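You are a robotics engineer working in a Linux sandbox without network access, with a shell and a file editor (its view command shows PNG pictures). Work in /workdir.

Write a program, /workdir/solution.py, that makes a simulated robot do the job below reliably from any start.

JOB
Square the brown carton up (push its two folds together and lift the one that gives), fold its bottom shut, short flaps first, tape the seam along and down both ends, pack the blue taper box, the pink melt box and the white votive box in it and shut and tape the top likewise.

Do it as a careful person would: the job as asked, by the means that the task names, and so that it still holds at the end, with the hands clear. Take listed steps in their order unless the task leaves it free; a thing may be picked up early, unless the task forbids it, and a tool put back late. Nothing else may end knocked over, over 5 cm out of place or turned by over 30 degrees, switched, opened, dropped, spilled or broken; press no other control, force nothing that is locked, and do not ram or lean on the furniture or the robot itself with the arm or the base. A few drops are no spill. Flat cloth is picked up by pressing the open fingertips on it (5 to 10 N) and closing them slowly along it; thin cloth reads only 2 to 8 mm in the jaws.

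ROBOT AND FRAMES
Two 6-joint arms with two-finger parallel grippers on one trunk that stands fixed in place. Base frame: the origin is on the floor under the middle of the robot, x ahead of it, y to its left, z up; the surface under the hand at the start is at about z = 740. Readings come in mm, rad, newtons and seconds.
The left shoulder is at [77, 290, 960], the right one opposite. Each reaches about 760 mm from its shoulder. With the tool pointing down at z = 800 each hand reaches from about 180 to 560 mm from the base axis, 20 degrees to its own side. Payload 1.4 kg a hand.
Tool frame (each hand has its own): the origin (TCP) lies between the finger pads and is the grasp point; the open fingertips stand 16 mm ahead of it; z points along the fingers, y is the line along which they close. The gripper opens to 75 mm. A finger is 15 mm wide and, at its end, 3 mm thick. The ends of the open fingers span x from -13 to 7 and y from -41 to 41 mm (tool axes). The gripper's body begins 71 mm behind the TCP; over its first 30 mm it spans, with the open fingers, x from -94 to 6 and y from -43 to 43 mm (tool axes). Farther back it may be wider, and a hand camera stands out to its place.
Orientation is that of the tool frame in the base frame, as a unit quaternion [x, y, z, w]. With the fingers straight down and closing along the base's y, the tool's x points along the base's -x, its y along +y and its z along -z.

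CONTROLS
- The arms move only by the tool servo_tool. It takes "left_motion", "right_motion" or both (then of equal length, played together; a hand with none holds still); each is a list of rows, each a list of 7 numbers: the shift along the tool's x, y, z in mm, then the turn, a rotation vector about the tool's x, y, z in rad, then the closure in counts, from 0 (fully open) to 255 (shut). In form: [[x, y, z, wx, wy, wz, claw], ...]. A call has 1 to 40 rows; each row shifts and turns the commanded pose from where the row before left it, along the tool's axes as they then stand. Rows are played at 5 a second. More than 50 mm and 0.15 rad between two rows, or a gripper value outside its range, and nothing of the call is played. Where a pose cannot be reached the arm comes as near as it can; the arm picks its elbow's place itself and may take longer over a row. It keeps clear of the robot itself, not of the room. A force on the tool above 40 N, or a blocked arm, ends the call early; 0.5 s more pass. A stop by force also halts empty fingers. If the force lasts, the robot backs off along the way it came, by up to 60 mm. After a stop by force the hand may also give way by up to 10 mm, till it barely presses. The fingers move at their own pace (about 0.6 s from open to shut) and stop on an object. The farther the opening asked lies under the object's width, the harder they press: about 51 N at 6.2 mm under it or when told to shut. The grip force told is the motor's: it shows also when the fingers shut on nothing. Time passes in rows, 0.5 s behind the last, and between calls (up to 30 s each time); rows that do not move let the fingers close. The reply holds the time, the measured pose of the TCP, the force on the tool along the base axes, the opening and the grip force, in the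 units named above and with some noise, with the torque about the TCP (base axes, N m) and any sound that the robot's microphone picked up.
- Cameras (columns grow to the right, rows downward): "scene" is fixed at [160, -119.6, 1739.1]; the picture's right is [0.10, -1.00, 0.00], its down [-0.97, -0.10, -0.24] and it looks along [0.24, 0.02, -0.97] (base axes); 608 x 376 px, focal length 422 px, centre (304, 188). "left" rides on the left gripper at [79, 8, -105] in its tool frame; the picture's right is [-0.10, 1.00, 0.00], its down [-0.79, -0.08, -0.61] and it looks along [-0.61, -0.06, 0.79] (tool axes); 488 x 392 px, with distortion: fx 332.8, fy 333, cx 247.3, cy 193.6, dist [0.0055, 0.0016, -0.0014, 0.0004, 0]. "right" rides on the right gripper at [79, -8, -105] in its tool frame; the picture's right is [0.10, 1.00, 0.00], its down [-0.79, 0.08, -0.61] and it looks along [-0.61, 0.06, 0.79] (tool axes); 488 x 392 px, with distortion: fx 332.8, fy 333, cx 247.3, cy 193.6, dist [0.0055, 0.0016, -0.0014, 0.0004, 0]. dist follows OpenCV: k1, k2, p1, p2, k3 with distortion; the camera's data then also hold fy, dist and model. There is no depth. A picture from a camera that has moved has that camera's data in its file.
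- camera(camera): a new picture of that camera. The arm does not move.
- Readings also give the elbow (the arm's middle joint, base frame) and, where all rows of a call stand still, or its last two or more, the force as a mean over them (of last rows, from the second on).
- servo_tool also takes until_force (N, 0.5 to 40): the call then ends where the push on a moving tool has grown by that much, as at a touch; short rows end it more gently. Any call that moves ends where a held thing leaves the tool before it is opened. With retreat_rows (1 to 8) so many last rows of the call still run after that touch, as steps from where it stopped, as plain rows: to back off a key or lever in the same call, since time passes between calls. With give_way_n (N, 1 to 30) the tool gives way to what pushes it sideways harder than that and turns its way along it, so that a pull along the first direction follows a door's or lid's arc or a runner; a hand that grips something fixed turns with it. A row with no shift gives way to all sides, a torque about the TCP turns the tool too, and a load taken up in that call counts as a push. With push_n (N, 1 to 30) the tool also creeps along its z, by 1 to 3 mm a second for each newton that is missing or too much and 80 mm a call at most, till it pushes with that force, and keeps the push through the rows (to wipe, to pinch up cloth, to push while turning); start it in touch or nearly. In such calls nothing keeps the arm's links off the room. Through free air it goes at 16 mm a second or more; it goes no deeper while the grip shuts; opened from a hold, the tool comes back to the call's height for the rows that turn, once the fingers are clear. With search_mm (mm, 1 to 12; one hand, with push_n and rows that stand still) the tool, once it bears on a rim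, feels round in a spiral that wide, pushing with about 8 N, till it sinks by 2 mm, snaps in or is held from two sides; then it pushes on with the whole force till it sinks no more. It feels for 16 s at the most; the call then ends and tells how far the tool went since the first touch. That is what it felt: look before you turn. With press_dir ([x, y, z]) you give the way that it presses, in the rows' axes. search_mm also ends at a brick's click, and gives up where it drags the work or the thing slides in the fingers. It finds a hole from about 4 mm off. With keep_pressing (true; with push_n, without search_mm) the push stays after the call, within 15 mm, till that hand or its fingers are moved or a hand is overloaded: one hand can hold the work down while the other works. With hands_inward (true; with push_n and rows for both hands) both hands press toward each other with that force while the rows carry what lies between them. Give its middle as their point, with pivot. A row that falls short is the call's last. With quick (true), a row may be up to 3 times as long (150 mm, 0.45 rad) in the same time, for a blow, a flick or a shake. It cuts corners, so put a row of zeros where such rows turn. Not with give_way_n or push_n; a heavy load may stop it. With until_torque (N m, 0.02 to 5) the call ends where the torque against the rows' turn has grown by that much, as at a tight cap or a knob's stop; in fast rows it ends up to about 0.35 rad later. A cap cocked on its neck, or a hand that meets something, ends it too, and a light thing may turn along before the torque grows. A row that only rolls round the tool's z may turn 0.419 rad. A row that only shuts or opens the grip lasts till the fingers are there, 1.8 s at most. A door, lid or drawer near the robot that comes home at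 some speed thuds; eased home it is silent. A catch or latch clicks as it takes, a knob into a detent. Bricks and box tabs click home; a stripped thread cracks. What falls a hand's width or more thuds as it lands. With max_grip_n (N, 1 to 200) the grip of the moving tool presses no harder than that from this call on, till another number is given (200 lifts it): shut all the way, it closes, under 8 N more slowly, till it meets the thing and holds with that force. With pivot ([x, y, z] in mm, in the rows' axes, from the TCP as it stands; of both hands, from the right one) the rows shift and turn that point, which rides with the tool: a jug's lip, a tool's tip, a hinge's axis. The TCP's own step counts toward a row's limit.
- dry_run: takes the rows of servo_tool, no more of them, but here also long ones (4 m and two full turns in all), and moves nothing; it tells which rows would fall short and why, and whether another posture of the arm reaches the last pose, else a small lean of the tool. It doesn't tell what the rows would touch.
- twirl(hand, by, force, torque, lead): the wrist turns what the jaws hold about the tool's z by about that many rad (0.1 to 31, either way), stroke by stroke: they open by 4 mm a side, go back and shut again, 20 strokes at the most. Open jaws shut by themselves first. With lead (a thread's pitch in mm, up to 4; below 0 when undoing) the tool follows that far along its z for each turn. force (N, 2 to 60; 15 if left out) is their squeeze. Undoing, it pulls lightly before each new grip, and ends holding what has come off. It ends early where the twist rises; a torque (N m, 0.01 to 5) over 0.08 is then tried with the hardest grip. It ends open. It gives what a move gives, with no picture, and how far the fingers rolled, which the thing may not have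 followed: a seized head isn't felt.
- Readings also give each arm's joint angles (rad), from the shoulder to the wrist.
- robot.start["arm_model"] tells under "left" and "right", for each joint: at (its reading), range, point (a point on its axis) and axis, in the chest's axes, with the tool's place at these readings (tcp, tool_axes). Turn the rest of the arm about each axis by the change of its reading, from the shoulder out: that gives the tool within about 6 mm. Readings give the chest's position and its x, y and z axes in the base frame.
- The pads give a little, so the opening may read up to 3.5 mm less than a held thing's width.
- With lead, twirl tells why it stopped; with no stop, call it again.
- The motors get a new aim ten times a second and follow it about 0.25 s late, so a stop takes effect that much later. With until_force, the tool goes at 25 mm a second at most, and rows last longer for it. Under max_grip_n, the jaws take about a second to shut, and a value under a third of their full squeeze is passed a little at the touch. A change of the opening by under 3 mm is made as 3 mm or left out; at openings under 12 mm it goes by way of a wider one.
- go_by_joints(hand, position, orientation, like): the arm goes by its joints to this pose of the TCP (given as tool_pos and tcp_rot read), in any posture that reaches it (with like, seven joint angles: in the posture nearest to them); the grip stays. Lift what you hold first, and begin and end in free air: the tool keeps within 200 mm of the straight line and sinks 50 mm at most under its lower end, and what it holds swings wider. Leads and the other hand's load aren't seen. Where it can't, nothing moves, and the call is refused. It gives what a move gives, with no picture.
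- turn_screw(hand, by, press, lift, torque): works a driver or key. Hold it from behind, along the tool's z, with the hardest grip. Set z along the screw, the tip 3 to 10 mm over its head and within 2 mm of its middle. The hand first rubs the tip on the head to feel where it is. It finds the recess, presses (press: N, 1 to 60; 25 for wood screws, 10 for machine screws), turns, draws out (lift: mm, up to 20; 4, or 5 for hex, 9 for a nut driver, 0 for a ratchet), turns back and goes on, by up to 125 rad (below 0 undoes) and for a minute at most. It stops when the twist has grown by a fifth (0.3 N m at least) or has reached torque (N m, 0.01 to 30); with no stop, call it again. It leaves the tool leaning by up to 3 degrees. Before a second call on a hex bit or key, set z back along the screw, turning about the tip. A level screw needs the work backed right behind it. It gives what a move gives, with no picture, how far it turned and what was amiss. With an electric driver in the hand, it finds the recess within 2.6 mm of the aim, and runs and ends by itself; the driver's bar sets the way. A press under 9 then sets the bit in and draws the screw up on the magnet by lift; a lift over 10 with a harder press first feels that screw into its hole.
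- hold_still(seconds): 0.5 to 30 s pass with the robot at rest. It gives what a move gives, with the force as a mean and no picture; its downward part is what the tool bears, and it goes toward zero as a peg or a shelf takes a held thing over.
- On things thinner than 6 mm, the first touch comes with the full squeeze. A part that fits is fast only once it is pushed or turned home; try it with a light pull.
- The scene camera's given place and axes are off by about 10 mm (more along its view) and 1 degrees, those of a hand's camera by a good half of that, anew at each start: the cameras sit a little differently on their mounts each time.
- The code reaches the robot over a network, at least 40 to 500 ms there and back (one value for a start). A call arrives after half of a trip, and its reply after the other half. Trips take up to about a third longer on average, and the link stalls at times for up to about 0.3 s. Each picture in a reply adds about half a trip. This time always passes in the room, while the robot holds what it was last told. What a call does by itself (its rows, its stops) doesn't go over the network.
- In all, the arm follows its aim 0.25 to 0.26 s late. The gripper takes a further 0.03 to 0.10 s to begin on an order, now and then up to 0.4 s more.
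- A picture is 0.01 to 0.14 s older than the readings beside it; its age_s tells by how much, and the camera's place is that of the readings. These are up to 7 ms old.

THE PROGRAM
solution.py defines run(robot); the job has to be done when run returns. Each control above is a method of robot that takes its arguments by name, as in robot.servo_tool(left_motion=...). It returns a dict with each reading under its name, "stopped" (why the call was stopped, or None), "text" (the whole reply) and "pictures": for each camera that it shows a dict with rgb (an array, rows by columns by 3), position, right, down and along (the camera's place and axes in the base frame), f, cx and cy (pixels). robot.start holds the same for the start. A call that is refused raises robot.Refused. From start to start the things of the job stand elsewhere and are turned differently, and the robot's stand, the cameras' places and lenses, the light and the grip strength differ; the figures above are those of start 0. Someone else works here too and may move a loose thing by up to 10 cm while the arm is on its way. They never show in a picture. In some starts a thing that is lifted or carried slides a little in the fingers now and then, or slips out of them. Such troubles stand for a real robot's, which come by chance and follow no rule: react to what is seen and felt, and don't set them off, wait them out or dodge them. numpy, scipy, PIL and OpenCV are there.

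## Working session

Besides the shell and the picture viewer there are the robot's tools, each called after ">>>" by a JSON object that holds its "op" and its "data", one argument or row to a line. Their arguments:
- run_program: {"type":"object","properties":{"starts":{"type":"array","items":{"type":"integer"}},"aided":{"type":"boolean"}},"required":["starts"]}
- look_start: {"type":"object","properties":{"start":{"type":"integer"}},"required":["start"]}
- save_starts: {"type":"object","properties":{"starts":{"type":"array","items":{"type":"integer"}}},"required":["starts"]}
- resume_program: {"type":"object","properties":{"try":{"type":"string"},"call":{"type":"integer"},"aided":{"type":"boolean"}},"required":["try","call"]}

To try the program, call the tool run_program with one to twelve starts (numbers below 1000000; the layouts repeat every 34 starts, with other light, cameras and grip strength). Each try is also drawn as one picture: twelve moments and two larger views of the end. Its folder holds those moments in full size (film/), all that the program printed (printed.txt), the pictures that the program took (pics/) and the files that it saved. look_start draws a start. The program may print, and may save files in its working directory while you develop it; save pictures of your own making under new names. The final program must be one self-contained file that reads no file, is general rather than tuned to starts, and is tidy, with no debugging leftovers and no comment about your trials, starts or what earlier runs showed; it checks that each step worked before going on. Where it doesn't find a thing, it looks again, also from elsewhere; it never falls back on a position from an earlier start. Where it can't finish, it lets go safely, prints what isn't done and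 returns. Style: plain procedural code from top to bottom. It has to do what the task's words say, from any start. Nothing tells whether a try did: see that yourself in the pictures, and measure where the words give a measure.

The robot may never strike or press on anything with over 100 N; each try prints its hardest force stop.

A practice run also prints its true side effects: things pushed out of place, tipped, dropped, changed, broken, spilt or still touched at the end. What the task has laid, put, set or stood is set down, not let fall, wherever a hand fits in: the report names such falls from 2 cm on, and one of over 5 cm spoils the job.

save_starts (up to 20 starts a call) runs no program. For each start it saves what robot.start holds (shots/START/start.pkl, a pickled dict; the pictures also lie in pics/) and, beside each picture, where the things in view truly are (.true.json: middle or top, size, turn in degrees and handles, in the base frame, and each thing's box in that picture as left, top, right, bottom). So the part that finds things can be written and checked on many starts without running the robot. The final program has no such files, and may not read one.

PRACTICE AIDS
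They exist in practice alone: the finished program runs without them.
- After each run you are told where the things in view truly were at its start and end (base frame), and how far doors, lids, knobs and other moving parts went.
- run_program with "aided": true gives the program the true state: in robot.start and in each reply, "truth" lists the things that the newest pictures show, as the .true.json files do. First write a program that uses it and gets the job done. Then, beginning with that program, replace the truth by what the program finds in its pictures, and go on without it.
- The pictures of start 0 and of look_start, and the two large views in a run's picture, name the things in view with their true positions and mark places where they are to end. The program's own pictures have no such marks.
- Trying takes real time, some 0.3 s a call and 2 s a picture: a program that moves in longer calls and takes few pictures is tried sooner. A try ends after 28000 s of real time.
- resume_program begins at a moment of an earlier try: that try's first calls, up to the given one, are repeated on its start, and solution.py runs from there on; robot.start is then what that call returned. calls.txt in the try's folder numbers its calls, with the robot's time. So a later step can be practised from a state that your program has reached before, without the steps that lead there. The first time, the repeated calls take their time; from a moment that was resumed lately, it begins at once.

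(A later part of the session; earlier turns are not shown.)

```bash
cd /workdir && cat src/d_job.py
```

```text
# ---------------------------------------------------------------- looking

FLAPS = 'near end', 'far end', 'near side', 'far side'


def seek_flat():
    return seek('carton', find_flat, 'right', ((420, -150), (500, -300), (500, 0)))


def seek_lying():
    flat = ROOM['flat']
    ROOM['flat'] = flat = seek('carton', partial(find_lying, flat=flat), 'right', [flat['middle']])
    ROOM['blocks'] = [(flat['middle'] + Y * 75, Y, (140, 130), TABLE + 160)] if flat['open'] > 50 else []
    return flat


def expect(**changes):
    """Notes how the standing carton ought to be by now, and keeps the arms' ways clear of it."""
    ROOM['carton'] = carton = dict(ROOM.get('carton', {}), **changes)
    ROOM['blocks'] = [(carton['middle'], heading(carton['yaw']), (118, 88), height_of(carton) + 2)]
    return carton


def expect_bent(name, angle):
    expect(bends=[angle if flap == name else bend for flap, bend in zip(FLAPS, ROOM['carton']['bends'])])


def seek_standing():
    carton = ROOM['carton']
    return expect(**seek('carton', partial(find_standing, carton=carton), 'right', [carton['middle']]))


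def seek_box(name):
    spots = (ROOM.get(name, dict(middle=(400, 150)))['middle'], (380, 380), (600, 100), (400, -100))
    return seek(name + ' box', partial(find_box, name=name), 'left', spots)


def seek_gun():
    spots = (ROOM.get('gun', dict(middle=(450, -450)))['middle'], (450, -200), (400, -650))
    ROOM['gun'] = seek('tape gun', find_gun, 'right', spots)
    return ROOM['gun']


def station(x, y, inset=112):
    """A place for the standing carton, far enough from the table's edge."""
    return vec(max(x, ROOM['front'] + inset), y, TABLE)


def bring(middle, yaw, near=45, aligned=12):
    """Looks at the open carton, and moves it if it does not stand about as wanted."""
    for _ in range(4):
        carton = seek_standing()
        if norm(carton['middle'] - middle) < near and abs(wrap(carton['yaw'] - yaw)) < aligned:
            return carton
        carry(carton, middle, yaw)
        expect(middle=middle, yaw=yaw)
    raise Trouble('the carton could not be moved')


# ---------------------------------------------------------------- the steps of the job

def get_bearings():
    flat = seek_flat()
    park()
    cameras = [shoot('scene')]
    for hand in HANDS:
        for q in viewpoints(hand, flat['middle'], 6):
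            travel(hand, (*forward(hand, q)[:2], claw(0)))
            cameras.append(shoot(hand))
        park(hand)
    check(norm(seek_flat()['middle'] - flat['middle']) < 5, 'the carton was moved meanwhile')
    calibrate(cameras, (*flat['middle'][:2], flat['yaw'], flat['open']))


def survey():
    ROOM['flat'] = flat = seek_flat()
    solids = lying_shape(*flat['middle'][:2], flat['yaw'], flat['open'])
    for name in SIZES:
        ROOM[name] = seek_box(name)
        solids += box_shape(name, *ROOM[name]['middle'][:2], ROOM[name]['yaw'])
    right = seek_gun()['middle'][1] + 55
    park()
    ROOM['front'], ROOM['left'] = measure_table(shoot('scene'), solids)
    ROOM['spot'] = vec(max(468, ROOM['front'] + 165), max(-135, right + 290), TABLE)
    end, ROOM['row'] = ROOM['spot'][1] + 285 + sum(size[0] + 25 for size in SIZES.values()), []
    for name in sorted(SIZES, key=lambda name: norm(ROOM[name]['middle'] - shoulder('left'))):
        middle = vec(ROOM['front'] + 66, end - SIZES[name][0] / 2, TABLE)
        end -= SIZES[name][0] + 25
        ROOM['row'].append(dict(name=name, middle=middle, yaw=90 if middle[1] < shoulder('left')[1] else 270))


def put_aside(number):
    """Lays a box in the row along the table's front edge, out of the carton's way."""
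    box = ROOM['row'][number]
    lay_box(box, take_box(box['name']))


def lay_out():
    """Drags the carton, while it lies about flat, to where both hands can work on it."""
    for _ in range(5):
        flat = seek_lying()
        off, turn = flat['middle'] - ROOM['spot'], wrap(-93 - flat['yaw'])
        if flat['open'] > 30 or (abs(off[0]) < 14 and abs(off[1]) < 25 and abs(turn) < 7):
            return flat
        yaw = flat['yaw'] + np.clip(turn, -60, 60)
        drag_flat(flat, ROOM['spot'], yaw)
        ROOM['flat'] = dict(flat, middle=ROOM['spot'], yaw=yaw)
    raise Trouble('the carton did not follow the fingers')


def open_carton():
    flat = lay_out()
    if flat['open'] < 72:
        square_up(flat)
        check(seek_lying()['open'] > 72, 'the carton did not stay open')


def stand_carton():
    stand_up(seek_lying(), station(420, -85), 125)
    expect(middle=station(420, -85), yaw=125, shear=0, give=10, rim=TABLE + DEPTH + FLAP, bends=[0, 0, 0, 0])
    seek_standing()


def fold_short(name):
    fold_flap('right', bring(station(420, -85), 125), name)
    expect_bent(name, 60)


def crease_short(name):
    crease_flap(bring(station(420, -85), 125, 60, 16), name)
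    expect_bent(name, 85)
    expect(give=3)


def fold_long(name):
    standing = ROOM['carton']['bends'][2:] == [0, 0]
    fold_flap('left', bring(station(435, -100), 143, 22, 6) if standing else seek_standing(), name)
    expect_bent(name, 40)


def shift_gun(goal):
    gun = seek_gun()
    if norm(gun['middle'] - goal['middle']) > 20 or abs(wrap(gun['yaw'] - goal['yaw'])) > 10:
        travel('right', on_gun(gun, TO_SHIFT, 150, gap=60))
        gun = find_gun(shoot('right'), gun['middle'], 110) or gun
        take_gun(gun, TO_SHIFT, 22)
        ROOM.setdefault('gun home', gun)
        play(dict(right=[on_gun(goal, TO_SHIFT, up=22)]))
        lay_gun(goal, TO_SHIFT)
        gun = seek_gun()
        check(norm(gun['middle'] - goal['middle']) < 25 and abs(wrap(gun['yaw'] - goal['yaw'])) < 12, 'the tape gun is not in its place')


def ready_gun():
    """Turns the tape gun so that the right hand can take it the way it needs it."""
    shift_gun(dict(middle=vec(max(425, ROOM['front'] + 90), -415, TABLE), yaw=68))


def return_gun():
    shift_gun(ROOM['gun home'])


def put_gun_down():
    travel('right', on_gun(*HAND['right']['taken'], up=70))
    lay_gun(*HAND['right']['taken'])


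def tape():
    ready_gun()
    carton = seek_standing()
    take_gun(ROOM['gun'], TO_TAPE, 90)
    hold_shut(carton)
    held = find_standing(shoot('scene'), dict(carton, bends=[90] * 4, give=1))
    check(held and norm(held['middle'] - carton['middle']) < 16, 'the long flaps did not close')
    expect(bends=[90] * 4, give=1)
    whole = tape_seam(carton)
    park('left')
    put_gun_down()
    check(seek_standing()['tape'] > 0.85 and whole, 'the tape did not run in one piece')


def turn_upright():
    middle = station(425, min(-40, ROOM['left'] - 250))
    yaw = bearing((shoulder('left') + shoulder('right')) / 2 - middle) % 360
    if seek_standing()['tape'] > 0.5:
        expect(rim=TABLE + DEPTH + FLAP, bends=[90] * 4)
        align(seek_standing(), middle, yaw)
        expect(middle=middle, yaw=yaw)
        carton = seek_standing()
        check(abs(carton['yaw'] - yaw) < 9 and abs(carton['middle'][1] - middle[1]) < 25, 'the carton could not be turned')
        expect(rim=TABLE + DEPTH + 2, bends=[0] * 4)
        turn_over(carton)
        check(seek_standing()['tape'] < 0.5, 'the carton did not roll over')


def pack(name):
    """The blue box lies lengthwise on the bottom, the others across it and away from the near end."""
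    carton = bring(station(415, -20, 85), 230, 25, 8)
    along = -sides(carton)[0]
    yaw, floor = bearing(along), carton['middle'] + Z * 2 * BOARD
    if name == 'blue':
        lower_box(dict(name=name, middle=floor + Z * 10, yaw=yaw), take_box(name, 15, 15, 11), carton['rim'], 0 * along)
    else:
        ahead, slide = dict(pink=(-44, -4), white=(0, -25))[name]
        box = dict(name=name, middle=floor + along * ahead + Z * SIZES['blue'][2], yaw=yaw + 90)
        lower_box(box, take_box(name, 30, 4, 15), carton['rim'], along * slide)


def turn_to_close():
    if ROOM['carton']['yaw'] > 180:
        expect(yaw=ROOM['carton']['yaw'] - 180)
    bring(station(420, -85), 125)


def make_room():
    shove_contents(bring(station(420, -85), 125, 60, 16))


def back_off():
    """Gets both hands clear after something went wrong, and lays down what they carry."""
    for hand in reversed(HANDS):
        if HAND[hand]['load'] is None or opening(hand) < 15:
            let_go(hand, min(opening(hand) + 18 * (opening(hand) > 1), 75))
        if place(hand)[2] < TABLE + 260:
            with suppress(Trouble):
                lift_off(hand, 110)
    if HAND['left']['load'] is not None:
        lay_box(*HAND['left']['taken'])
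    if HAND['right']['load'] is not None:
        park('left')
        put_gun_down()
    park()


def job():
    """The steps of the job, each with its name and with how often it may be tried."""
    def closing(part, between):
        return [('fold the near short %s flap' % part, 3, partial(fold_short, 'near end')),
                ('crease that flap', 5, partial(crease_short, 'near end')),
                *between,
                ('fold the far short %s flap' % part, 3, partial(fold_short, 'far end')),
                ('crease that flap', 5, partial(crease_short, 'far end')),
                ('fold the far long %s flap' % part, 3, partial(fold_long, 'far side')),
                ('fold the near long %s flap' % part, 3, partial(fold_long, 'near side')),
                ('tape the %s' % part, 4, tape)]

    return [('calibrate the arms and cameras', 3, get_bearings),
            ('find the things', 2, survey),
            *[('put a box aside', 3, partial(put_aside, number)) for number in range(len(SIZES))],
            ('square the carton up', 10, open_carton),
            ('stand the carton up', 3, stand_carton),
            *closing('bottom', []),
            ('turn the carton over', 4, turn_upright),
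            *[('pack the %s box' % name, 4, partial(pack, name)) for name in SIZES],
            ('turn the carton round', 3, turn_to_close),
            *closing('top', [('make room for the far flap', 3, make_room)]),
            ('put the tape gun back', 3, return_gun),
            ('get the hands clear', 2, park)]


def attempt(step, tries):
    """Does a step, backing off and beginning anew when it goes wrong. Gives the last trouble, if it never worked."""
    for _ in range(tries):
        try:
            step()
            return None
        except (Trouble, LINK['robot'].Refused) as trouble:
            last = trouble
        for _ in range(2):
            with suppress(Trouble, LINK['robot'].Refused):
                back_off()
                break
    return last


def run(robot):
    LINK.update(robot=robot, now=robot.start, heard='')
    load_arms(robot.start)
    to_do = job()
    for index, (name, tries, step) in enumerate(to_do):
        trouble = attempt(step, tries)
        if trouble:
            if 'gun home' in ROOM:
                attempt(return_gun, 2)
            print('Could not %s: %s.' % (name, trouble))
            print('Not done: %s.' % '; '.join(name for name, _, _ in to_do[index:]))
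            return
    print('The carton is packed and taped shut.')
```

```bash
cd /workdir && cat src/b_vision.py src/b_vision2.py src/b_vision3.py
```

```text
# ---------------------------------------------------------------- pictures

def shoot(name):
    """A new picture with its camera's data."""
    view = call('camera', camera=name)['pictures'][name]
    image = np.asarray(view['rgb'], np.float32)
    lens = np.array([[view['f'], 0, view['cx']], [0, view.get('fy', view['f']), view['cy']], [0, 0, 1]])
    if any(view.get('dist', ())):
        image = cv2.undistort(image, lens, vec(*view['dist']))
    given = vec(*view['position']), np.column_stack([view['right'], view['down'], view['along']])
    camera = dict(name=name, image=image, lens=lens, given=given, reading=reading(name) if name in HANDS else None)
    camera = placed(camera, ARM[name]['errors'] if name in HANDS else ROOM.get('scene errors', EXACT))
    camera['tint'] = tints(camera)
    return dict(camera, shown=1 - arms_in(camera))


def placed(camera, errors):
    """The camera where it truly is, with these errors of its mount and of its arm."""
    spot, axes = camera['given']
    shift, turn = errors[-6:-3], matrix(np.radians(errors[-3:]))
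    if camera['name'] not in HANDS:
        return dict(camera, place=spot + shift, axes=turn @ axes)
    q, p, R = camera['reading']
    true_p, true_R = corrected(camera['name'], q, p, R, errors)
    return dict(camera, place=true_p + true_R @ (R.T @ (spot - p) + shift), axes=true_R @ turn @ R.T @ axes)


def project(camera, points):
    rays = (np.asarray(points, float) - camera['place']) @ camera['axes'] @ camera['lens'].T
    return rays[..., :2] / np.maximum(rays[..., 2:], 1)


def sample(camera, image, points):
    """The image's values at a grid of points in the room."""
    return cv2.remap(np.float32(image), np.float32(project(camera, points)), None, cv2.INTER_LINEAR)


def overhead(camera, image, middle, half, step):
    """The camera turned to look straight down on a square about a point, with `step` mm to a pixel."""
    size, axes = int(2 * half / step) + 1, np.diag([1.0, -1.0, -1.0])
    ray = (middle - camera['place']) @ axes
    lens = np.array([[ray[2], 0, half - ray[0]], [0, ray[2], half - ray[1]], [0, 0, step]]) / step
    warp = lens @ axes @ camera['axes'] @ np.linalg.inv(camera['lens'])
    return dict(place=camera['place'], axes=axes, lens=lens, image=cv2.warpPerspective(image, warp, (size, size)))


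def outline(camera, solids):
    """A mask of what some convex solids, each given by its corners, cover in the picture."""
    mask = np.zeros(camera['image'].shape[:2], np.uint8)
    for corners in solids:
        pixels = np.clip(project(camera, corners) * 16, -1e5, 1e5).round().astype(np.int32)
        cv2.fillConvexPoly(mask, cv2.convexHull(pixels), 1, shift=4)
    return mask


def widened(mask, pixels):
    return cv2.dilate(mask, cv2.getStructuringElement(cv2.MORPH_ELLIPSE, (2 * pixels + 1,) * 2))


def tones(rgb):
    """Logarithms of brightness, of red over green and of blue over green."""
    red, green, blue = np.moveaxis(np.log(rgb + 4), -1, 0)
    return np.stack([np.log(rgb.mean(axis=-1) + 4), red - green, blue - green], axis=-1)


def tints(camera):
    """The picture's tones, counted from the table's light grey."""
    values = tones(overhead(camera, camera['image'], vec(500, 0, TABLE), 560, 8)['image']).reshape(-1, 3)
    values = values[(values[:, 0] > 4.2) & (np.abs(values[:, 1:]) < 0.2).all(axis=1)]
    grey = np.median(values, axis=0) if len(values) else vec(5, 0, 0)
    for width in (0.08, 0.05, 0.04, 0.04):
        weights = np.exp(-(((values - grey) / (6 * width, width, width)) ** 2).sum(axis=1))
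        grey = (weights @ values + 1e-6 * grey) / (weights.sum() + 1e-6)
    return (tones(camera['image']) - grey).astype(np.float32)


TINTS = dict(card=(-0.4, 0.22, -0.33), blue=(-0.55, -0.41, 0.46), pink=(0.05, 0.38, 0.11), green=(-0.65, -0.47, -0.33),
             orange=(-0.45, 0.41, -0.72), wood=(0.1, 0.14, -0.3), dark=(-1.3, 0, 0), table=(0, 0, 0))


def likeness(tint, wanted, others):
    """From 1, where the picture has one of the wanted tints, to -1, where it has one of the others."""
    def away(choices):
        return np.min([np.linalg.norm((tint - np.float32(c)) * np.float32([0.25, 1, 1]), axis=-1) for c in choices], axis=0)
    return np.clip((away(others) - away(wanted)) / 0.15, -1, 1)


def arms_in(camera):
    """A mask of what the arms hide."""
    masks = {hand: np.zeros(camera['image'].shape[:2], np.uint8) for hand in HANDS}
    for hand in HANDS:
        middles, radii = balls(hand, joints(hand), opening(hand))
        for middle, radius in zip(middles, radii):
            depth = (middle - camera['place']) @ camera['axes'][:, 2]
            if depth > radius:
                pixel = np.clip(project(camera, middle), -1e4, 1e4).astype(int).tolist()
                cv2.circle(masks[hand], pixel, int(camera['lens'][0, 0] * (radius + 8) / depth), 1, -1)
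    if camera['name'] in HANDS:
        tint = cv2.blur(camera['tint'], (3, 3))
        dark = (np.linalg.norm(tint[..., 1:], axis=-1) < 0.16) & (tint[..., 0] < -0.55)
        masks[camera['name']] &= widened(cv2.erode(np.uint8(dark), np.ones((5, 5))), 5)
    return masks['left'] | masks['right']


def whiteness(camera, point):
    """From 1, where the picture is brighter than the grey about it, to -1, for a box near a point; print does not count."""
    scale = camera['lens'][0, 0] / norm(point - camera['place'])
    bright, colour = camera['tint'][..., 0], cv2.blur(np.linalg.norm(camera['tint'][..., 1:], axis=-1), (3, 3))
    bright = cv2.morphologyEx(cv2.GaussianBlur(bright, (3, 3), 0), cv2.MORPH_CLOSE, np.ones((int(4 * scale) * 2 + 3,) * 2))
    around, window = -0.5, (int(170 * scale),) * 2
    for _ in range(4):
        grey = np.float32((colour < 0.12) & (bright > around - 0.22))
        around = cv2.blur(bright * grey, window) / (cv2.blur(grey, window) + 1e-3)
    return np.clip(np.minimum((bright - around - 0.04) / 0.07, (0.19 - colour) / 0.05), -1, 1) * camera['shown']


def signs(camera, *colours):
    """From 1, where the picture shows one of these colours, over 0, where it is hidden, to -1."""
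    others = [tint for name, tint in TINTS.items() if name not in colours and (name != 'wood' or camera['name'] == 'scene')]
    return likeness(camera['tint'], [TINTS[name] for name in colours], others) * camera['shown']


def locate(camera, evidence, shape, guess, reach, yaws, loose=(), rim=0.0):
    """The pose (x, y, yaw and what else is loose) in which a shape covers the evidence best, and how well it does.

    It is sought within `reach` of the guess, in the given turns from it; `rim` weighs a clear margin round it.
    """
    def view(at, margin, step):
        corners = np.vstack(shape(*at))
        middle = (corners.min(axis=0) + corners.max(axis=0)) / 2
        plain = overhead(camera, evidence[:1, :1], middle, 0, 1)
        return overhead(camera, evidence, middle, np.linalg.norm(project(plain, corners), axis=1).max() + margin, step)

    def pattern(top, at, step):
        inside = outline(top, shape(*at))
        return inside * np.float32(1 + rim) - rim * widened(inside, round(12 / step)) if rim else inside

    guess = vec(*guess)
    wide, narrow, best = view(guess, reach + 16, 4), view(guess, 16, 4), (-np.inf, guess)
    for yaw in yaws:
        at = guess + np.eye(len(guess))[2] * yaw
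        scores = cv2.matchTemplate(wide['image'], np.float32(pattern(narrow, at, 4)), cv2.TM_CCORR)
        _, score, _, spot = cv2.minMaxLoc(scores)
        at[:2] += (spot + narrow['lens'][:2, 2] - wide['lens'][:2, 2]) * (4, -4)
        best = max(best, (score, at), key=lambda pair: pair[0])

    def fitness(at):
        strain = sum(((value - usual) / give) ** 2 for value, usual, give in zip(at[3:], guess[3:], loose))
        return cv2.mean(top['image'] * pattern(top, at, step))[0] * top['image'].size * step ** 2 - 100 * strain

    at = best[1]
    for step, strides in ((2, (8, 4, 2)), (0.8, (1, 0.5))):
        top = view(at, 30, step)
        score = fitness(at)
        for stride in strides:
            for _ in range(12):
                before, first = score, at
                for change in [*np.diag(vec(1, 1, 0.6, *[1] * len(loose)) * stride), None]:
                    change = at - first if change is None else change
                    for trial in (at + change, at - change):
                        if (value := fitness(trial)) > score:
                            at, score = trial, value
                            break
                if score == before:
                    break
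    inside = outline(top, shape(*at))
    border, margin = (widened(part, 15) - widened(part, 4) for part in (1 - inside, inside))
    return at, (cv2.mean(top['image'], border)[0], -cv2.mean(top['image'], margin)[0], score * (1000 / step / top['lens'][0, 0]) ** 2)


# ---------------------------------------------------------------- the shapes of things

LENGTH, WIDTH, DEPTH, FLAP, BOARD = 210.0, 150.0, 101.0, 75.0, 3.5
SIZES = {'blue': (165, 48, 26), 'pink': (105, 52, 34), 'white': (125, 44, 40)}
CUBE = np.array([(a, b, c) for a in (0, 1) for b in (0, 1) for c in (0, 1)], float)


def slab(corner, *edges):
    return corner + CUBE @ np.array(edges)


def box_shape(name, x, y, yaw, low=0, base=TABLE):
    length, width, height = SIZES[name]
    along, across = heading(yaw) * length, heading(yaw + 90) * width
    return [slab(vec(x, y, base + low) - (along + across) / 2, along, across, Z * (height - low))]


def lying_shape(x, y, yaw, angle):
    """The carton on its side, opened by an angle; x and y are its middle when it is flat."""
    right, ahead = heading(yaw), heading(yaw + 90)
    fold, rise = vec(x, y, TABLE + BOARD) - right * (LENGTH + WIDTH) / 2, right * cos(angle) + Z * sin(angle)
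    out, long, short = Z * cos(angle) - right * sin(angle), ahead * (DEPTH + 2 * FLAP), ahead * (DEPTH + 2 * FLAP - 2 * BOARD)
    return [slab(fold - long / 2, right * LENGTH, long, -Z * BOARD),
            slab(fold - long / 2 + rise * WIDTH, right * LENGTH, long, Z * BOARD),
            slab(fold - short / 2, rise * WIDTH, short, out * BOARD),
            slab(fold - short / 2 + right * LENGTH, rise * WIDTH, short, -out * BOARD)]


def standing_shape(rim, x, y, yaw, shear, *bends):
    """The carton's walls and upper flaps; these are bent in by their angles: near end, far end, near side, far side."""
    along, across, solids = heading(yaw), heading(yaw + 90 + shear), []
    for bend, (out, side) in zip(bends, ((along * LENGTH, across * WIDTH), (-along * LENGTH, across * WIDTH),
                                         (across * WIDTH, along * LENGTH), (-across * WIDTH, along * LENGTH))):
        high = rim - TABLE - BOARD * (norm(side) < norm(out))
        normal, foot = unit(out - side * (side @ out) / (side @ side)), vec(x, y, TABLE) + (out - side) / 2
        solids += [slab(foot - unit(side) * 2, side + unit(side) * 4, Z * high, normal * BOARD),
                   slab(foot + Z * high + unit(side) * 3, side - unit(side) * 6, (Z * cos(bend) - normal * sin(bend)) * FLAP,
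                        (normal * cos(bend) + Z * sin(bend)) * BOARD)]
    if rim < TABLE + DEPTH + FLAP / 2:
        solids.append(slab(vec(x, y, TABLE) - (along * LENGTH + across * WIDTH) / 2, along * LENGTH, across * WIDTH, Z))
    return solids


def height_of(carton):
    return carton['rim'] + BOARD + FLAP * cos(min(carton['bends']))


def gun_shape(x, y, yaw):
    """The tape gun's green hub and handle; x and y are the middle of the hub."""
    along, across = heading(yaw), heading(yaw + 90)
    hub = [vec(x, y, TABLE + 56) + heading(turn) * 37 for turn in range(0, 360, 15)]
    return [np.array(hub), slab(vec(x, y, TABLE + 12) - along * 191 - across * 38, along * 130, across * 22, Z * 34)]


# ---------------------------------------------------------------- calibration

EYE, GAZE = vec(79, 0, -105), unit(vec(-0.49, 0, 0.88))   # a hand's camera, and a line just over its fingertips
APEX = vec(5, 0, 15)                                      # the end of the shut fingers as that camera sees it
ARM_SPREAD = vec(1.2, 0.8, 0.8, 3.5, 2.5, 1.3, 20, 20, 20, 3.5, 3.5, 3.5, 0.5, 0.5, 0.5)
SCENE_SPREAD = vec(7, 7, 12, 0.8, 0.8, 0.7)


def viewpoint(hand, target, distance, lean, turn):
    """A posture in which the hand's camera looks at a point, leaning by a vector and with its top toward a bearing."""
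    R = frame(lean - Z, heading(turn)) @ frame(GAZE, X).T
    return best_posture(hand, target, R, EYE + GAZE * distance, (7, 7, 7), 8)


def viewpoints(hand, target, count):
    """Free postures, as unlike each other as may be, in which the hand's camera looks at a point."""
    out, found = bearing(target - shoulder(hand)), []
    for distance, side, turn in product((300, 420, 540), range(-120, 121, 30), (-110, -40, 40, 110)):
        if distance > 500 and len(found) > 3 * count:
            break
        q = viewpoint(hand, target, distance, heading(out + side) * distance / 520, out + 180 + turn)
        p, R, points, _ = forward(hand, q)
        aimed = unit(target - p - R @ EYE) @ R @ GAZE > cos(10)
        if aimed and p[0] < 540 and p[2] > TABLE + 100 and points[3][0] > 150 and q[2] > 0.55 and q[1] > -0.5 and clearance(hand, q, 0) > 50:
            found.append(q)
    chosen = found[:1]
    while len(chosen) < min(count, len(found)):
        chosen.append(max(found, key=lambda q: min(norm((q - other) * (2, 1, 1, 1, 1.5, 0.6)) for other in chosen)))
    return sorted(chosen, key=lambda q: q[5])


def find_apex(cameras):
    """The pixel where the shut fingers end, from pictures of one hand's camera before changing backgrounds."""
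    _, p, R = cameras[0]['reading']
    u, v = project(placed(cameras[0], EXACT), p + R @ APEX).astype(int)
    bright = np.percentile([camera['image'].mean(axis=2) for camera in cameras], 70, axis=0)
    window = cv2.GaussianBlur(bright, (3, 3), 0)[v - 40:v + 50, u - 50:u + 50]
    dark = window < (np.percentile(window[-15:], 8) + np.percentile(window[:15], 20)) / 2
    labels = cv2.connectedComponents(np.uint8(dark))[1]
    rows, columns = np.nonzero(labels == np.bincount(labels[-5:][dark[-5:]], minlength=1).argmax())
    return vec(columns[rows < rows.min() + 8].mean() + u - 50, rows.min() + v - 40)


def find_edges(camera, evidence, solids, reach):
    """Points of the solids' outline, its normals there and the pixels where the evidence shows that edge cleanly."""
    covered, points, normals = outline(camera, solids), [], []
    for corners in solids:
        pixels = project(camera, corners)
        hull = cv2.convexHull(np.float32(pixels), returnPoints=False).ravel()
        for a, b in zip(hull, np.roll(hull, -1)):
            count = int(norm(corners[b] - corners[a]) / 12)
            for share in (np.arange(count) + 1) / (count + 1):
                points.append(corners[a] + (corners[b] - corners[a]) * share)
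                normals.append(unit(pixels[b] - pixels[a])[::-1] * (1, -1))
    points, normals, offsets = np.array(points), np.array(normals), np.arange(-reach, reach + 0.1, 0.5)
    lines = np.float32(project(camera, points)[:, None] + normals[:, None] * offsets[:, None])
    profiles = cv2.remap(evidence, lines, None, cv2.INTER_LINEAR)
    outer = ~cv2.remap(covered, lines, None, cv2.INTER_NEAREST)[:, len(offsets) // 2 + 4].astype(bool)
    step = np.clip(np.cumsum(profiles, axis=1).argmax(axis=1), 6, len(offsets) - 8)
    near = np.take_along_axis(profiles, step[:, None] + np.arange(-6, 8), axis=1)
    clean = outer & (near[:, :3].min(axis=1) > 0.4) & (near[:, -3:].max(axis=1) < -0.6)
    shift = offsets[step] + 0.25 + np.clip(near / 0.5, -1, 1).sum(axis=1) / 4
    return points[clean], normals[clean], (project(camera, points) + normals * shift[:, None])[clean]


def calibrate(cameras, flat):
    """Finds the errors of both arms and of all cameras from their pictures of the flat carton."""
    spread = np.r_[ARM_SPREAD, ARM_SPREAD, SCENE_SPREAD, 30, 30, 3]
    middle, solids = vec(*flat[:2], TABLE), lying_shape(*flat)
    own = {hand: [camera for camera in cameras if camera['name'] == hand] for hand in HANDS}
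    apex = {hand: find_apex(own[hand]) for hand in HANDS}
    home = {hand: posture(hand, level(shoulder(hand)) + vec(390, 0, 36), frame(-Z, -X)) for hand in HANDS}

    def errors(x, name):
        return dict(left=x[:15], right=x[15:30], scene=x[30:36])[name]

    def from_carton(x, camera):
        """The camera, moved so that it sees the carton as the errors x have it."""
        camera, back = placed(camera, errors(x, camera['name'])), about(Z, -x[38])
        return dict(camera, place=middle + back @ (camera['place'] - middle - vec(*x[36:38], 0)), axes=back @ camera['axes'])

    def gaps(x):
        return [((project(from_carton(x, camera), points) - pixels) * normals).sum(axis=1)
                for camera, (points, normals, pixels) in zip(cameras, edges)]

    def misfit(scaled, width):
        x, parts = scaled * spread, [scaled]
        parts += [np.arctan(gap / width) * width * 0.26 for gap in gaps(x)]
        for hand in HANDS:
            camera = placed(own[hand][0], errors(x, hand))
            p, R = corrected(hand, *camera['reading'], errors(x, hand))
            parts.append(np.arctan((project(camera, p + R @ APEX) - apex[hand]) / 12) * 18)
            parts.append((forward(hand, home[hand], errors(x, hand))[0] - forward(hand, home[hand], EXACT)[0]) / 4)
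        return np.concatenate(parts)

    edges, x, evidences = [], 0 * spread, [signs(camera, 'card') for camera in cameras]
    for camera, evidence in zip(cameras, evidences):
        seen = locate(camera, evidence, lying_shape, flat, 60, (-6, 0, 6), (0.5,))[0]
        points, normals, pixels = find_edges(camera, evidence, lying_shape(*seen), 14)
        edges.append(((points - vec(*seen[:2], TABLE)) @ about(Z, seen[2] - flat[2]) + middle, normals, pixels))
    for width, reach in ((12, 22), (4, 12), (2, 8), (2, 8)):
        x = least_squares(misfit, x / spread, args=(width,), max_nfev=8).x * spread
        edges = [find_edges(from_carton(x, camera), evidence, solids, reach) for camera, evidence in zip(cameras, evidences)]
    check(np.mean([np.sum(np.abs(gap) < 2.5) > 15 for gap in gaps(x)]) > 0.6, 'the pictures of the carton disagree')
    for hand in HANDS:
        ARM[hand]['errors'] = errors(x, hand)
        adopt(hand)
    ROOM['scene errors'] = errors(x, 'scene')


# ---------------------------------------------------------------- finding things

def best_of(fits):
    return max(fits, key=lambda found: found[1][2])


def find_flat(camera):
    """The flat carton. The slits between its upper flaps lie off its middle, which tells its two ways round apart."""
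    def slits(turn):
        grid = heading(turn) * np.arange(-44, -15)[:, None, None] + heading(turn + 90) * np.r_[-115:-60:3, 60:115:3][:, None]
        bright = sample(camera, camera['tint'][..., 0], vec(x, y, TABLE + 9) + grid).mean(axis=1)
        return np.median(bright) - bright.min()

    evidence = signs(camera, 'card', 'orange')
    (x, y, yaw, _), fit = locate(camera, evidence, lying_shape, (480, -100, -90, 2), 300, range(-90, 90, 6), (2,), 0.5)
    return dict(middle=vec(x, y, TABLE), yaw=wrap(max(yaw, yaw + 180, key=slits)), open=2) if min(fit) > 0.2 else None


def find_lying(camera, flat):
    """The carton on its side, near where it lay, however far it is open."""
    evidence = signs(camera, 'card', 'orange')
    (x, y, yaw, angle), fit = best_of(locate(camera, evidence, lying_shape, (*flat['middle'][:2], flat['yaw'], angle), 110,
                                             range(-24, 25, 6), (30,), 0.5) for angle in (4, 40, 65, 88))
    return dict(middle=vec(x, y, TABLE), yaw=yaw, open=abs(angle)) if min(fit) > 0.2 else None


def find_box(camera, name, near=(500, 100), reach=400):
    """A box on the table; its yaw points toward the left arm."""
    shape = partial(box_shape, name, low=39 * (name == 'white'))
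    evidence = whiteness(camera, level(near)) if name == 'white' else signs(camera, name)
    (x, y, yaw), fit = locate(camera, evidence, shape, (*near[:2], 0), reach, range(0, 180, 10), (), 0.7)
    toward = bearing(shoulder('left') - vec(x, y, 0))
    sure = min(fit) > 0.25 and (name != 'white' or reach < 200 or fit[0] + fit[1] > 1.55)
    return dict(name=name, middle=vec(x, y, TABLE), yaw=toward + wrap(yaw - toward, 180)) if sure else None


def find_gun(camera, near=(500, -300), reach=400):
    (x, y, yaw), fit = locate(camera, signs(camera, 'green'), gun_shape, (*near[:2], 0), reach, range(0, 360, 10), (), 0.5)
    return dict(middle=vec(x, y, TABLE), yaw=wrap(yaw)) if min(fit) > 0.3 else None


def find_standing(camera, carton):
    """The standing carton, near where it is expected and with its flaps as expected, and the share of its top seam under tape."""
    guess = (*carton['middle'][:2], carton['yaw'], carton['shear'], *carton['bends'])
    loose = (carton['give'], *(2 if bend in (0, 90) else 8 for bend in carton['bends']))
    (x, y, yaw, shear, *_), fit = locate(camera, signs(camera, 'card', 'orange'), partial(standing_shape, carton['rim']),
                                         guess, 120, range(-30, 31, 6), loose, 0.5)
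    seam = heading(yaw) * np.arange(-95, 96, 5)[:, None, None] + heading(yaw + 90) * np.arange(-12, 13, 3)[:, None]
    tape = sample(camera, signs(camera, 'orange'), vec(x, y, height_of(carton)) + seam).mean(axis=1) > 0
    return dict(carton, middle=vec(x, y, TABLE), yaw=yaw, shear=shear, tape=tape.mean()) if min(fit) > 0.3 else None


def seek(what, find, hand, spots):
    """Looks for a thing with the scene camera, and then with a hand's camera from above some spots."""
    park()
    found = find(shoot('scene'))
    for spot in spots:
        if not found:
            out = bearing(level(spot) - shoulder(hand))
            travel(hand, forward(hand, viewpoint(hand, level(spot), 480, heading(out) * 0.35, out + 180))[:2])
            found = find(shoot(hand))
    check(found, 'the %s was not found' % what)
    return found


def measure_table(camera, solids):
    """The table's front edge, and where other things than these solids begin on the left."""
    tint = cv2.blur(camera['tint'], (3, 3))
    bare = (np.linalg.norm(tint[..., 1:], axis=-1) < 0.06) & (tint[..., 0] > -0.45) & (tint[..., 0] < 0.2)
    known = camera['shown'] * (1 - widened(outline(camera, solids), 5))
    ground = overhead(camera, np.float32((2 * bare - 1) * known), vec(500, 0, TABLE), 480, 4)['image']
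    x, y = np.meshgrid(np.arange(20, 981, 4), np.arange(480, -481, -4))
    rise = np.minimum(ground[:, 3:], -ground[:, :-3]).clip(0).sum(axis=0)
    front = x[0, np.argmax(np.convolve(rise, (1, 2, 1), 'same') * (np.abs(x[0, :-3] - 310) < 150))] + 6
    taken = cv2.morphologyEx(np.uint8(ground < -0.5), cv2.MORPH_OPEN, np.ones((7, 7))) > 0
    return front, y[taken & (x > front + 60) & (x < front + 290) & (y > 0)].min(initial=480)
```

```bash
cd /workdir && cat pr.sh && cat ed.py && cat mm.sh && cat off.py && ls runs | tail -20 && nproc && free -g
```

```text
for d in $(ls -d runs/$1 2>/dev/null || ls -d runs/$1*); do echo "--- $d"; cat $d/diag.txt $d/printed.txt | sed -E 's/ [bflr]bf=(89|90)//g; s/ [lr]w=(89|90)//g; s/ t90//g; s/ t0//g; s/ \(the readings are from after the stop\)//; s/; the commanded pose is now the measured one//' | grep -E "${G:-.}" | grep -vE "${V:-^$}" | cut -c1-${W:-170}; done
def sub(f,a,b,n=1):
    s=open(f).read(); assert s.count(a)>=1,(f,a); open(f,'w').write(s.replace(a,b,n))
def between(f,a,b,new):
    s=open(f).read(); i=s.index(a); j=s.index(b,i); open(f,'w').write(s[:i]+new+s[j:])
A='src/a_motion.py'; V='src/b_vision.py'; V2='src/b_vision2.py'; W='src/b_vision3.py'; C='src/c_steps.py'; D='src/d_job.py'
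sh mk.sh; for s in "$@"; do (python mock.py $s | grep -E 'MOCK|Trouble|Error|CHECK|!!|GAVE' | grep -vE "apart 2[0-4] .*tape_seam|margin [-]?[0-3] miss 0" | cut -c1-330 | uniq -f2 > /tmp/m$s.txt) & done; wait; for s in "$@"; do echo "-- $s"; cat /tmp/m$s.txt; done
"""offline use of the sources"""
import pickle,glob,os

for f in sorted(glob.glob('/workdir/src/[a-d]_*.py'))+['/workdir/src/dev.py','/workdir/src/dev2.py']: exec(open(f).read())
class Rb:
    start=pickle.load(open('/workdir/shots/18/start.pkl','rb')); Refused=KeyError
    def go_by_joints(**k): return dict(text='')
begin(Rb)
def states(run): return pickle.load(open(glob.glob('/workdir/runs/%s*'%run)[0]+'/states.pkl','rb'))['states']
def at_call(run,n):
    st=states(run); H,room,now,DEV['truth']=pickle.loads(st[max(k for k in st if k<=n)]); DEV['seen']=DEV['truth']
    HAND.update(H); ROOM.update(room); LINK['now']=now
say=print
def rundir(run): return glob.glob('/workdir/runs/%s'%run)[0] if glob.glob('/workdir/runs/%s'%run) else glob.glob('/workdir/runs/%s*'%run)[0]
def states(run): return pickle.load(open(rundir(run)+'/states.pkl','rb'))['states']
def shots(run): return pickle.load(open(rundir(run)+'/shots.pkl','rb'))
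def revive(c):
    a=cv2.imdecode(c['png'],cv2.IMREAD_UNCHANGED); c=dict(c,image=a[...,:3].astype(np.float32),shown=a[...,3]); c['tint']=tints(c)
    DEV['truth']=c['truth']; DEV['seen']={k:c['truth'][k] for k in c['seen']}; ROOM.clear(); ROOM.update(pickle.loads(c['room'])); return c
def shot(run,n): return revive(min(shots(run),key=lambda c:abs(c['n']-n)))
def crop(c,centre,solids=(),half=260,size=400,ev=None):
    im=c['image'].copy() if ev is None else np.dstack([(ev+1)*127]*3).astype(np.float32)
    u=project(c,centre); r=half*c['lens'][0,0]/((centre-c['place'])@c['axes'][:,2]); k=size/(2*r)
    M=np.array([[k,0,size/2-k*u[0]],[0,k,size/2-k*u[1]]]); im=cv2.warpAffine(im,M,(size,size),flags=cv2.INTER_CUBIC)
    c2=dict(c,image=im,lens=np.vstack([M,[0,0,1]])@c['lens'])
    for s,col in zip(solids,((255,0,0),(0,255,0),(0,0,255))):
        m=outline(c2,s); im[(m-cv2.erode(m,np.ones((3,3))))>0]=col
    return im
def save(ims,n=4,name='view/m.png'):
    ims=ims+[ims[0]*0]*(-len(ims)%n)
    cv2.imwrite(name,np.vstack([np.hstack(ims[i:i+n]) for i in range(0,len(ims),n)])[:,:,::-1].clip(0,255).astype(np.uint8))
def label(im,t): cv2.putText(im,str(t),(4,16),0,0.55,(255,255,0),2); return im
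090_start29
090_start31
090_start33
090_start4
090_start7
090_start8
091_start1
091_start11
091_start13
091_start16
091_start2
091_start22
091_start23
091_start26
091_start30
091_start4
091_start5
091_start9
092_start5
093_start5
2
               total        used        free      shared  buff/cache   available
Mem:               3           0           3           0           0           3
Swap:              0           0           0
```

```bash
cd /workdir && ls runs/091_start1 && cat runs/091_start1/calls.txt | head -5 && for d in runs/090_* runs/091_*; do echo "$d $(grep -E ' (box|gun|flat) ' $d/diag.txt | grep -oE '(blue|pink|white|gun|flat) +(NOT FOUND )?\([-0-9,]+\)' | awk '{k=$1; if (last[k]!=$0) {printf "%s ", $0; last[k]=$0}}' | cut -c1-260)"; done
```

```text
calls.txt
diag.txt
film
film.png
marks.json
pics
printed.txt
shots.pkl
solution.py
states.pkl
1 0.8 s go_by_joints
2 1.6 s go_by_joints
3 2.6 s hold_still
4 6.5 s servo_tool
5 6.6 s camera
runs/090_start0 flat  (378,-180,-90,2) blue (374,208,182) pink (308,113,193) white (562,83,116) gun  (443,-480,6) white (515,59,142) 
runs/090_start12 flat  (476,-305,-99,2) blue (521,78,147) pink (436,-44,190) white (702,-30,204) gun  (593,-580,6) white (649,-5,170) white (604,55,150) white (560,-16,190) white (454,-37,191) 
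runs/090_start20 flat  (525,-232,-63,2) blue (461,105,191) pink (436,-2,177) white (672,-43,108) gun  (593,-530,6) pink (475,37,174) white (636,-48,140) white (577,-83,164) white (565,-1,133) white (517,-35,168) white (503,43,153) 
runs/090_start23 flat  (484,-160,-12,2) blue (391,189,84) pink (538,227,194) white (541,98,142) gun  (443,-430,6) pink (265,432,271) pink (267,434,270) 
runs/090_start26 flat  (449,-151,11,2) blue (380,178,170) pink (374,54,203) white (514,77,186) gun  (493,-480,6) 
runs/090_start27 flat  (409,-216,-98,2) blue (575,157,93) pink (394,100,163) white (275,197,97) gun  (443,-480,6) blue (512,153,89) gun  (424,-417,68) 
runs/090_start29 flat  (518,-215,-100,2) blue (470,129,160) pink (549,22,188) white (740,101,195) gun  (593,-530,6) pink (498,15,188) white (688,117,166) white (661,141,147) white (622,72,193) white (508,45,193) 
runs/090_start31 flat  (346,-95,-83,2) blue (388,248,173) pink (490,130,178) white (623,120,107) gun  (493,-430,6) white (539,95,150) 
runs/090_start33 flat  (485,-271,-89,2) blue (374,78,201) pink (342,-35,198) white (543,4,152) gun  (493,-580,6) blue (448,48,206) pink (345,-44,190) white (530,32,136) white (492,-6,161) white (435,15,162) gun  (421,-424,68) blue (310,534,270) pink (312,377,271) white (309,23
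runs/090_start4 flat  (522,-153,-83,2) blue (479,277,182) pink (455,144,172) white (728,294,238) gun  (593,-380,6) white (652,303,222) 
runs/090_start7 flat  (488,-135,-79,2) blue (721,151,238) pink (411,109,187) white (558,176,142) gun  (543,-430,6) blue (662,163,207) blue (585,213,185) blue (528,210,184) gun  (421,-414,68) 
runs/090_start8 flat  (494,-218,-110,2) blue (512,73,236) pink (355,11,191) white (368,119,219) gun  (543,-530,6) white (367,119,218) 
runs/091_start1 flat  (381,-260,-69,2) blue (305,115,167) pink (280,-3,181) white (475,58,239) gun  (443,-530,6) gun  (427,-420,68) 
runs/091_start11 flat  (434,-269,-86,2) blue (622,74,212) pink (464,-10,149) white (620,-39,181) gun  (543,-580,6) pink (436,35,153) blue (581,43,212) blue (528,9,211) blue (480,-25,208) white (567,18,157) white (545,41,142) white (511,-7,174) white (473,1,174) 
runs/091_start13 flat  (528,-180,-90,2) blue (458,185,155) pink (473,65,176) white (700,106,105) gun  (593,-480,6) 
runs/091_start16 flat  (486,-202,-99,2) blue (429,183,182) pink (395,108,173) white (601,84,150) gun  (543,-480,6) white (572,41,185) white (479,31,185) gun  (418,-409,69) gun  (410,-395,66) gun  (398,-400,90) 
runs/091_start2 flat  (538,-252,-100,2) blue (456,144,178) pink (389,23,191) white (641,47,152) gun  (543,-530,6) white (616,1,188) white (582,36,174) white (474,48,173) gun  (421,-422,69) gun  (427,-416,72) gun  (453,-446,61) gun  (425,-420,68) gun  (425,-423,69) 
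runs/091_start22 flat  (456,-95,-94,2) blue (574,238,180) pink (508,168,182) white (434,309,188) gun  (593,-380,6) blue (547,254,172) gun  (430,-416,69) 
runs/091_start23 flat  (484,-160,-12,2) blue (391,189,84) pink (538,227,194) white (541,98,142) gun  (443,-430,6) white (512,73,167) gun  (420,-418,69) 
runs/091_start26 flat  (449,-151,11,2) blue (380,178,170) pink (374,54,203) white (514,77,186) gun  (493,-480,6) gun  (422,-418,69) 
runs/091_start30 flat  (384,-232,-92,2) blue (449,135,165) pink (346,11,188) white (541,23,160) gun  (493,-530,6) 
runs/091_start4 flat  (522,-153,-83,2) blue (479,277,182) pink (455,144,172) white (728,294,238) gun  (593,-380,6) 
runs/091_start5 flat  (450,-130,-73,2) blue (564,310,182) pink (342,209,191) white (554,181,126) gun  (493,-380,6) gun  (425,-411,68) 
runs/091_start9 flat  (511,-210,-100,2) blue (640,112,161) pink (482,111,186) white (683,4,182) gun  (593,-530,6) 
```

```bash
cd /workdir && grep -h -E "left the tool|slid|slip" runs/09*/diag.txt | cut -c1-160 | head -20; W=220 sh pr.sh 093_start5 | tail -62
```

```text
   #62 lay_box:1236 heard: thud | stopped in row 19 (left hand): the held thing left the tool; the commanded pose is now the measured one
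   #82 take_box:1223 stopped in row 5 (left hand): the held thing left the tool; the commanded pose is now the measured one
!! #84 put a box aside: stopped in row 5 (left hand): the held thing left the tool; the comman put_aside:1456 take_box:1223
   #166 crease_flap:1122 stopped in row 4 (right hand): the held thing left the tool; the commanded pose is now the measured one
!! #168 crease that flap: stopped in row 4 (right hand): the held thing left the tool; the comma crease_short:1483 crease_flap:1122
   #49 take_box:1223 stopped in row 6 (left hand): the held thing left the tool; the commanded pose is now the measured one
!! #51 put a box aside: stopped in row 6 (left hand): the held thing left the tool; the comman put_aside:1456 take_box:1223
   #154 crease_flap:1155 stopped in row 4 (right hand): the held thing left the tool; the commanded pose is now the measured one
!! #156 crease that flap: stopped in row 4 (right hand): the held thing left the tool; the comma crease_short:1527 crease_flap:1155
   #169 crease_flap:1155 stopped in row 4 (right hand): the held thing left the tool; the commanded pose is now the measured one
!! #171 crease that flap: stopped in row 4 (right hand): the held thing left the tool; the comma crease_short:1527 crease_flap:1155
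   #184 crease_flap:1155 stopped in row 4 (right hand): the held thing left the tool; the commanded pose is now the measured one
!! #186 crease that flap: stopped in row 4 (right hand): the held thing left the tool; the comma crease_short:1527 crease_flap:1155
   #200 grip:368 stopped in row 1 (right hand): the held thing left the tool; the commanded pose is now the measured one
!! #202 crease that flap: stopped in row 1 (right hand): the held thing left the tool; the comma crease_short:1527 crease_flap:1156 grip:368
   #254 crease_flap:1155 stopped in row 4 (right hand): the held thing left the tool; the commanded pose is now the measured one
!! #256 crease that flap: stopped in row 4 (right hand): the held thing left the tool; the comma crease_short:1527 crease_flap:1155
   #270 grip:368 stopped in row 1 (right hand): the held thing left the tool; the commanded pose is now the measured one
!! #272 crease that flap: stopped in row 1 (right hand): the held thing left the tool; the comma crease_short:1527 crease_flap:1156 grip:368
   #190 crease_flap:1152 stopped in row 2 (right hand): the held thing left the tool; the commanded pose is now the measured one
#355 l box  blue (357,501,269) err(4,2,0) fit(79,91)
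   #365 lower_box:1301 the left forearm leant on something, up to 5 N
   #366 grip:370 the left forearm leant on something, up to 5 N
   #367 lower_box:1303 the left forearm leant on something, up to 5 N
    contents [('b', '(-3,-16,747,774,0,0)'), ('p', '(450,532,740,774,40,0)'), ('w', '(205,320,740,780,40,0)')] (420,-21) 50
 #368 1027s == 16 pack the pink box root(359,26,793) y50 lw=87 rw=87
#370 s standing  at(417,-20,230,0,0,0,0,0) fit(53,100)
#372 l box  pink (301,666,270) err(5,6,0) fit(77,100)
    contents [('b', '(-3,-16,747,774,0,0)'), ('p', '(-41,-3,773,808,-90,0)'), ('w', '(205,320,740,780,40,0)')] (420,-21) 50
 #386 1077s == 17 pack the white box root(359,26,793) y50 lw=87 rw=87
#388 s standing  at(416,-19,230,1,0,1,0,0) fit(55,100)
#390 l box  white (306,342,270) err(1,2,0) fit(86,85)
    contents [('b', '(-4,-16,747,773,0,0)'), ('p', '(-52,-6,773,808,-84,0)'), ('w', '(3,-3,773,814,89,0)')] (420,-21) 50
 #404 1126s == 18 turn the carton round root(359,26,793) y50 lw=87 rw=87
#406 s standing  at(417,-19,50,2,1,0,0,0) fit(53,100)
#415 s standing  at(418,-90,125,2,0,1,0,0) fit(54,100)
 #416 1166s == 19 fold the near short top flap root(358,-137,793) y125
#417 s standing  at(418,-89,125,2,0,1,0,0) fit(55,100)
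 #431 1196s == 20 crease that flap root(358,-136,792) y124 lw=87 rtf=75 rw=87
#433 s standing  at(416,-89,125,2,60,0,1,0) fit(60,100)
   #440 work:1158 stopped in row 3 (right hand): the held thing left the tool
 #451 1240s == 21 make room for the far flap root(355,-133,792) y123 lw=87 rtf=88 rw=87
#453 s standing  at(416,-86,124,2,85,0,0,0) fit(59,100)
 #461 1267s == 22 fold the far short top flap root(359,-139,792) y125 lw=87 rtf=88 rw=87
#463 s standing  at(418,-91,125,2,85,0,0,0) fit(60,100)
 #478 1309s == 23 crease that flap root(360,-140,792) y125 ltf=73 lw=87 rtf=88 rw=87
#480 s standing  at(418,-91,125,2,85,60,0,1) fit(66,100)
 #495 1350s == 24 fold the far long top flap root(360,-137,792) y125 ltf=88 rtf=88 rw=87
#497 s standing  at(418,-88,125,2,85,85,0,0) fit(63,100)
#506 s standing  at(440,-100,143,2,85,85,0,0) fit(67,100)
 #520 1413s == 25 fold the near long top flap root(392,-179,792) y144 btf=45 ltf=88 rtf=88 rw=87
#522 s standing  at(431,-113,144,2,85,85,0,43) fit(74,100)
 #535 1454s == 26 tape the top root(397,-164,792) y143 btf=45 ftf=47 ltf=88 rtf=88 rw=87
#537 s gun  (422,-410,69) err(-2,5,1) fit(79,100)
#538 s standing  at(437,-99,143,2,85,85,44,42) fit(60,100)
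#550 s standing  at(438,-99,143,2,90,90,90,90) fit(37,83)
   #556 tape_seam:1382 heard: rip
   #557 tape_seam:1383 heard: rip
   #560 tape_seam:1389 heard: rip
   #563 tape_seam:1391 heard: rip
   #564 tape_seam:1391 heard: rip
   #569 tape_seam:1394 heard: rip
   #570 tape_seam:1394 heard: rip
   #571 tape_seam:1394 heard: rip, rip
   #572 tape_seam:1394 heard: rip
   #573 tape_seam:1394 heard: rip
   #574 tape_seam:1399 heard: rip
   #579 tape_seam:1402 heard: rip
   #582 tape_seam:1404 heard: rip
   #583 tape_seam:1405 heard: rip, snap, rip
   #586 tape_seam:1406 heard: snap
#596 s standing  at(439,-100,143,2,90,90,90,90) fit(49,99)
#597 s standing  at(439,-100,143,2,90,90,90,90) fit(50,99)
no peek
 #601 1629s == 27 put the tape gun back root(397,-164,792) y142
#602 s gun  (418,-415,69) err(-2,5,0) fit(79,100)
#604 r gun  (418,-415,69) err(-1,1,0) fit(72,78)
#615 s gun  (487,-385,5) err(0,0,0) fit(82,100)
 #616 1663s == 28 get the hands clear root(397,-164,792) y142
 #617 1664s == 29 end root(397,-164,792) y142
resumed (np.float64(1.0), '091_start5', 14, 301)
got to 29 troubles in []
```

```bash
cd /workdir && grep -l -E "(take_box|lay_box).*left the tool" runs/09*/diag.txt; for r in $(grep -l -E "(take_box|lay_box).*left the tool" runs/09*/diag.txt | cut -d/ -f2); do W=200 sh pr.sh $r | grep -B5 -A7 -E "^   #.*(take_box|lay_box).*left the tool"; done
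```

```text
runs/090_start23/diag.txt
runs/090_start8/diag.txt
#42 s gun  (443,-430,6) err(6,3,0) fit(65,100)
 #44 102s == 2 put a box aside root(411,-144,742) y-12
#46 l box  blue (391,189,84) err(-2,1,-2) fit(60,99)
 #55 132s == 3 put a box aside root(411,-144,742) y-12
#57 l box  pink (538,227,194) err(-6,0,0) fit(91,100)
   #62 lay_box:1236 heard: thud | stopped in row 19 (left hand): the held thing left the tool
!! #64 put a box aside: the left hand was held up with its load put_aside:1456 lay_box:1236 travel:464
  root(411,-144,742) y-12
#70 l box NOT FOUND at(649,126,0) fit(-1,50)
#72 s box NOT FOUND at(110,83,46) fit(-1,35)
#74 l box NOT FOUND at(624,12,161) fit(-1,50)
#76 l box  pink (265,432,271) err(-12,-2,-1) fit(91,100)
#78 l box  pink (265,432,271) err(-6,-4,-1) fit(94,100)
   #82 take_box:1223 stopped in row 5 (left hand): the held thing left the tool
!! #84 put a box aside: stopped in row 5 (left hand): the held thing left the tool; the comman put_aside:1456 take_box:1223
  root(411,-144,742) y-12
#90 l box  pink (267,434,270) err(-4,-5,0) fit(94,100)
 #99 218s == 4 put a box aside root(411,-144,742) y-12
#101 l box  white (541,98,142) err(-4,0,0) fit(88,87)
 #110 244s == 5 square the carton up root(411,-144,742) y-12
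#112 s lying  (484,-160,-12,2) err(2,2,0,0) fit(79,100)
#39 s box  pink (355,11,191) err(0,1,-1) fit(97,99)
#40 s box  white (368,119,219) err(-2,1,0) fit(91,100)
#41 s gun  (543,-530,6) err(4,-1,0) fit(64,100)
 #43 98s == 2 put a box aside
#45 l box  white (368,119,219) err(-2,-1,-1) fit(58,100)
   #49 take_box:1223 stopped in row 6 (left hand): the held thing left the tool
!! #51 put a box aside: stopped in row 6 (left hand): the held thing left the tool; the comman put_aside:1456 take_box:1223
  root(520,-148,742) y-110
#57 l box  white (367,119,218) err(-4,-2,-2) fit(62,100)
 #66 147s == 3 put a box aside root(520,-148,742) y-110
#68 l box  pink (355,11,191) err(0,0,-1) fit(90,96)
 #77 171s == 4 put a box aside root(520,-148,742) y-110
#79 l box  blue (512,73,236) err(-2,-1,0) fit(65,99)
```

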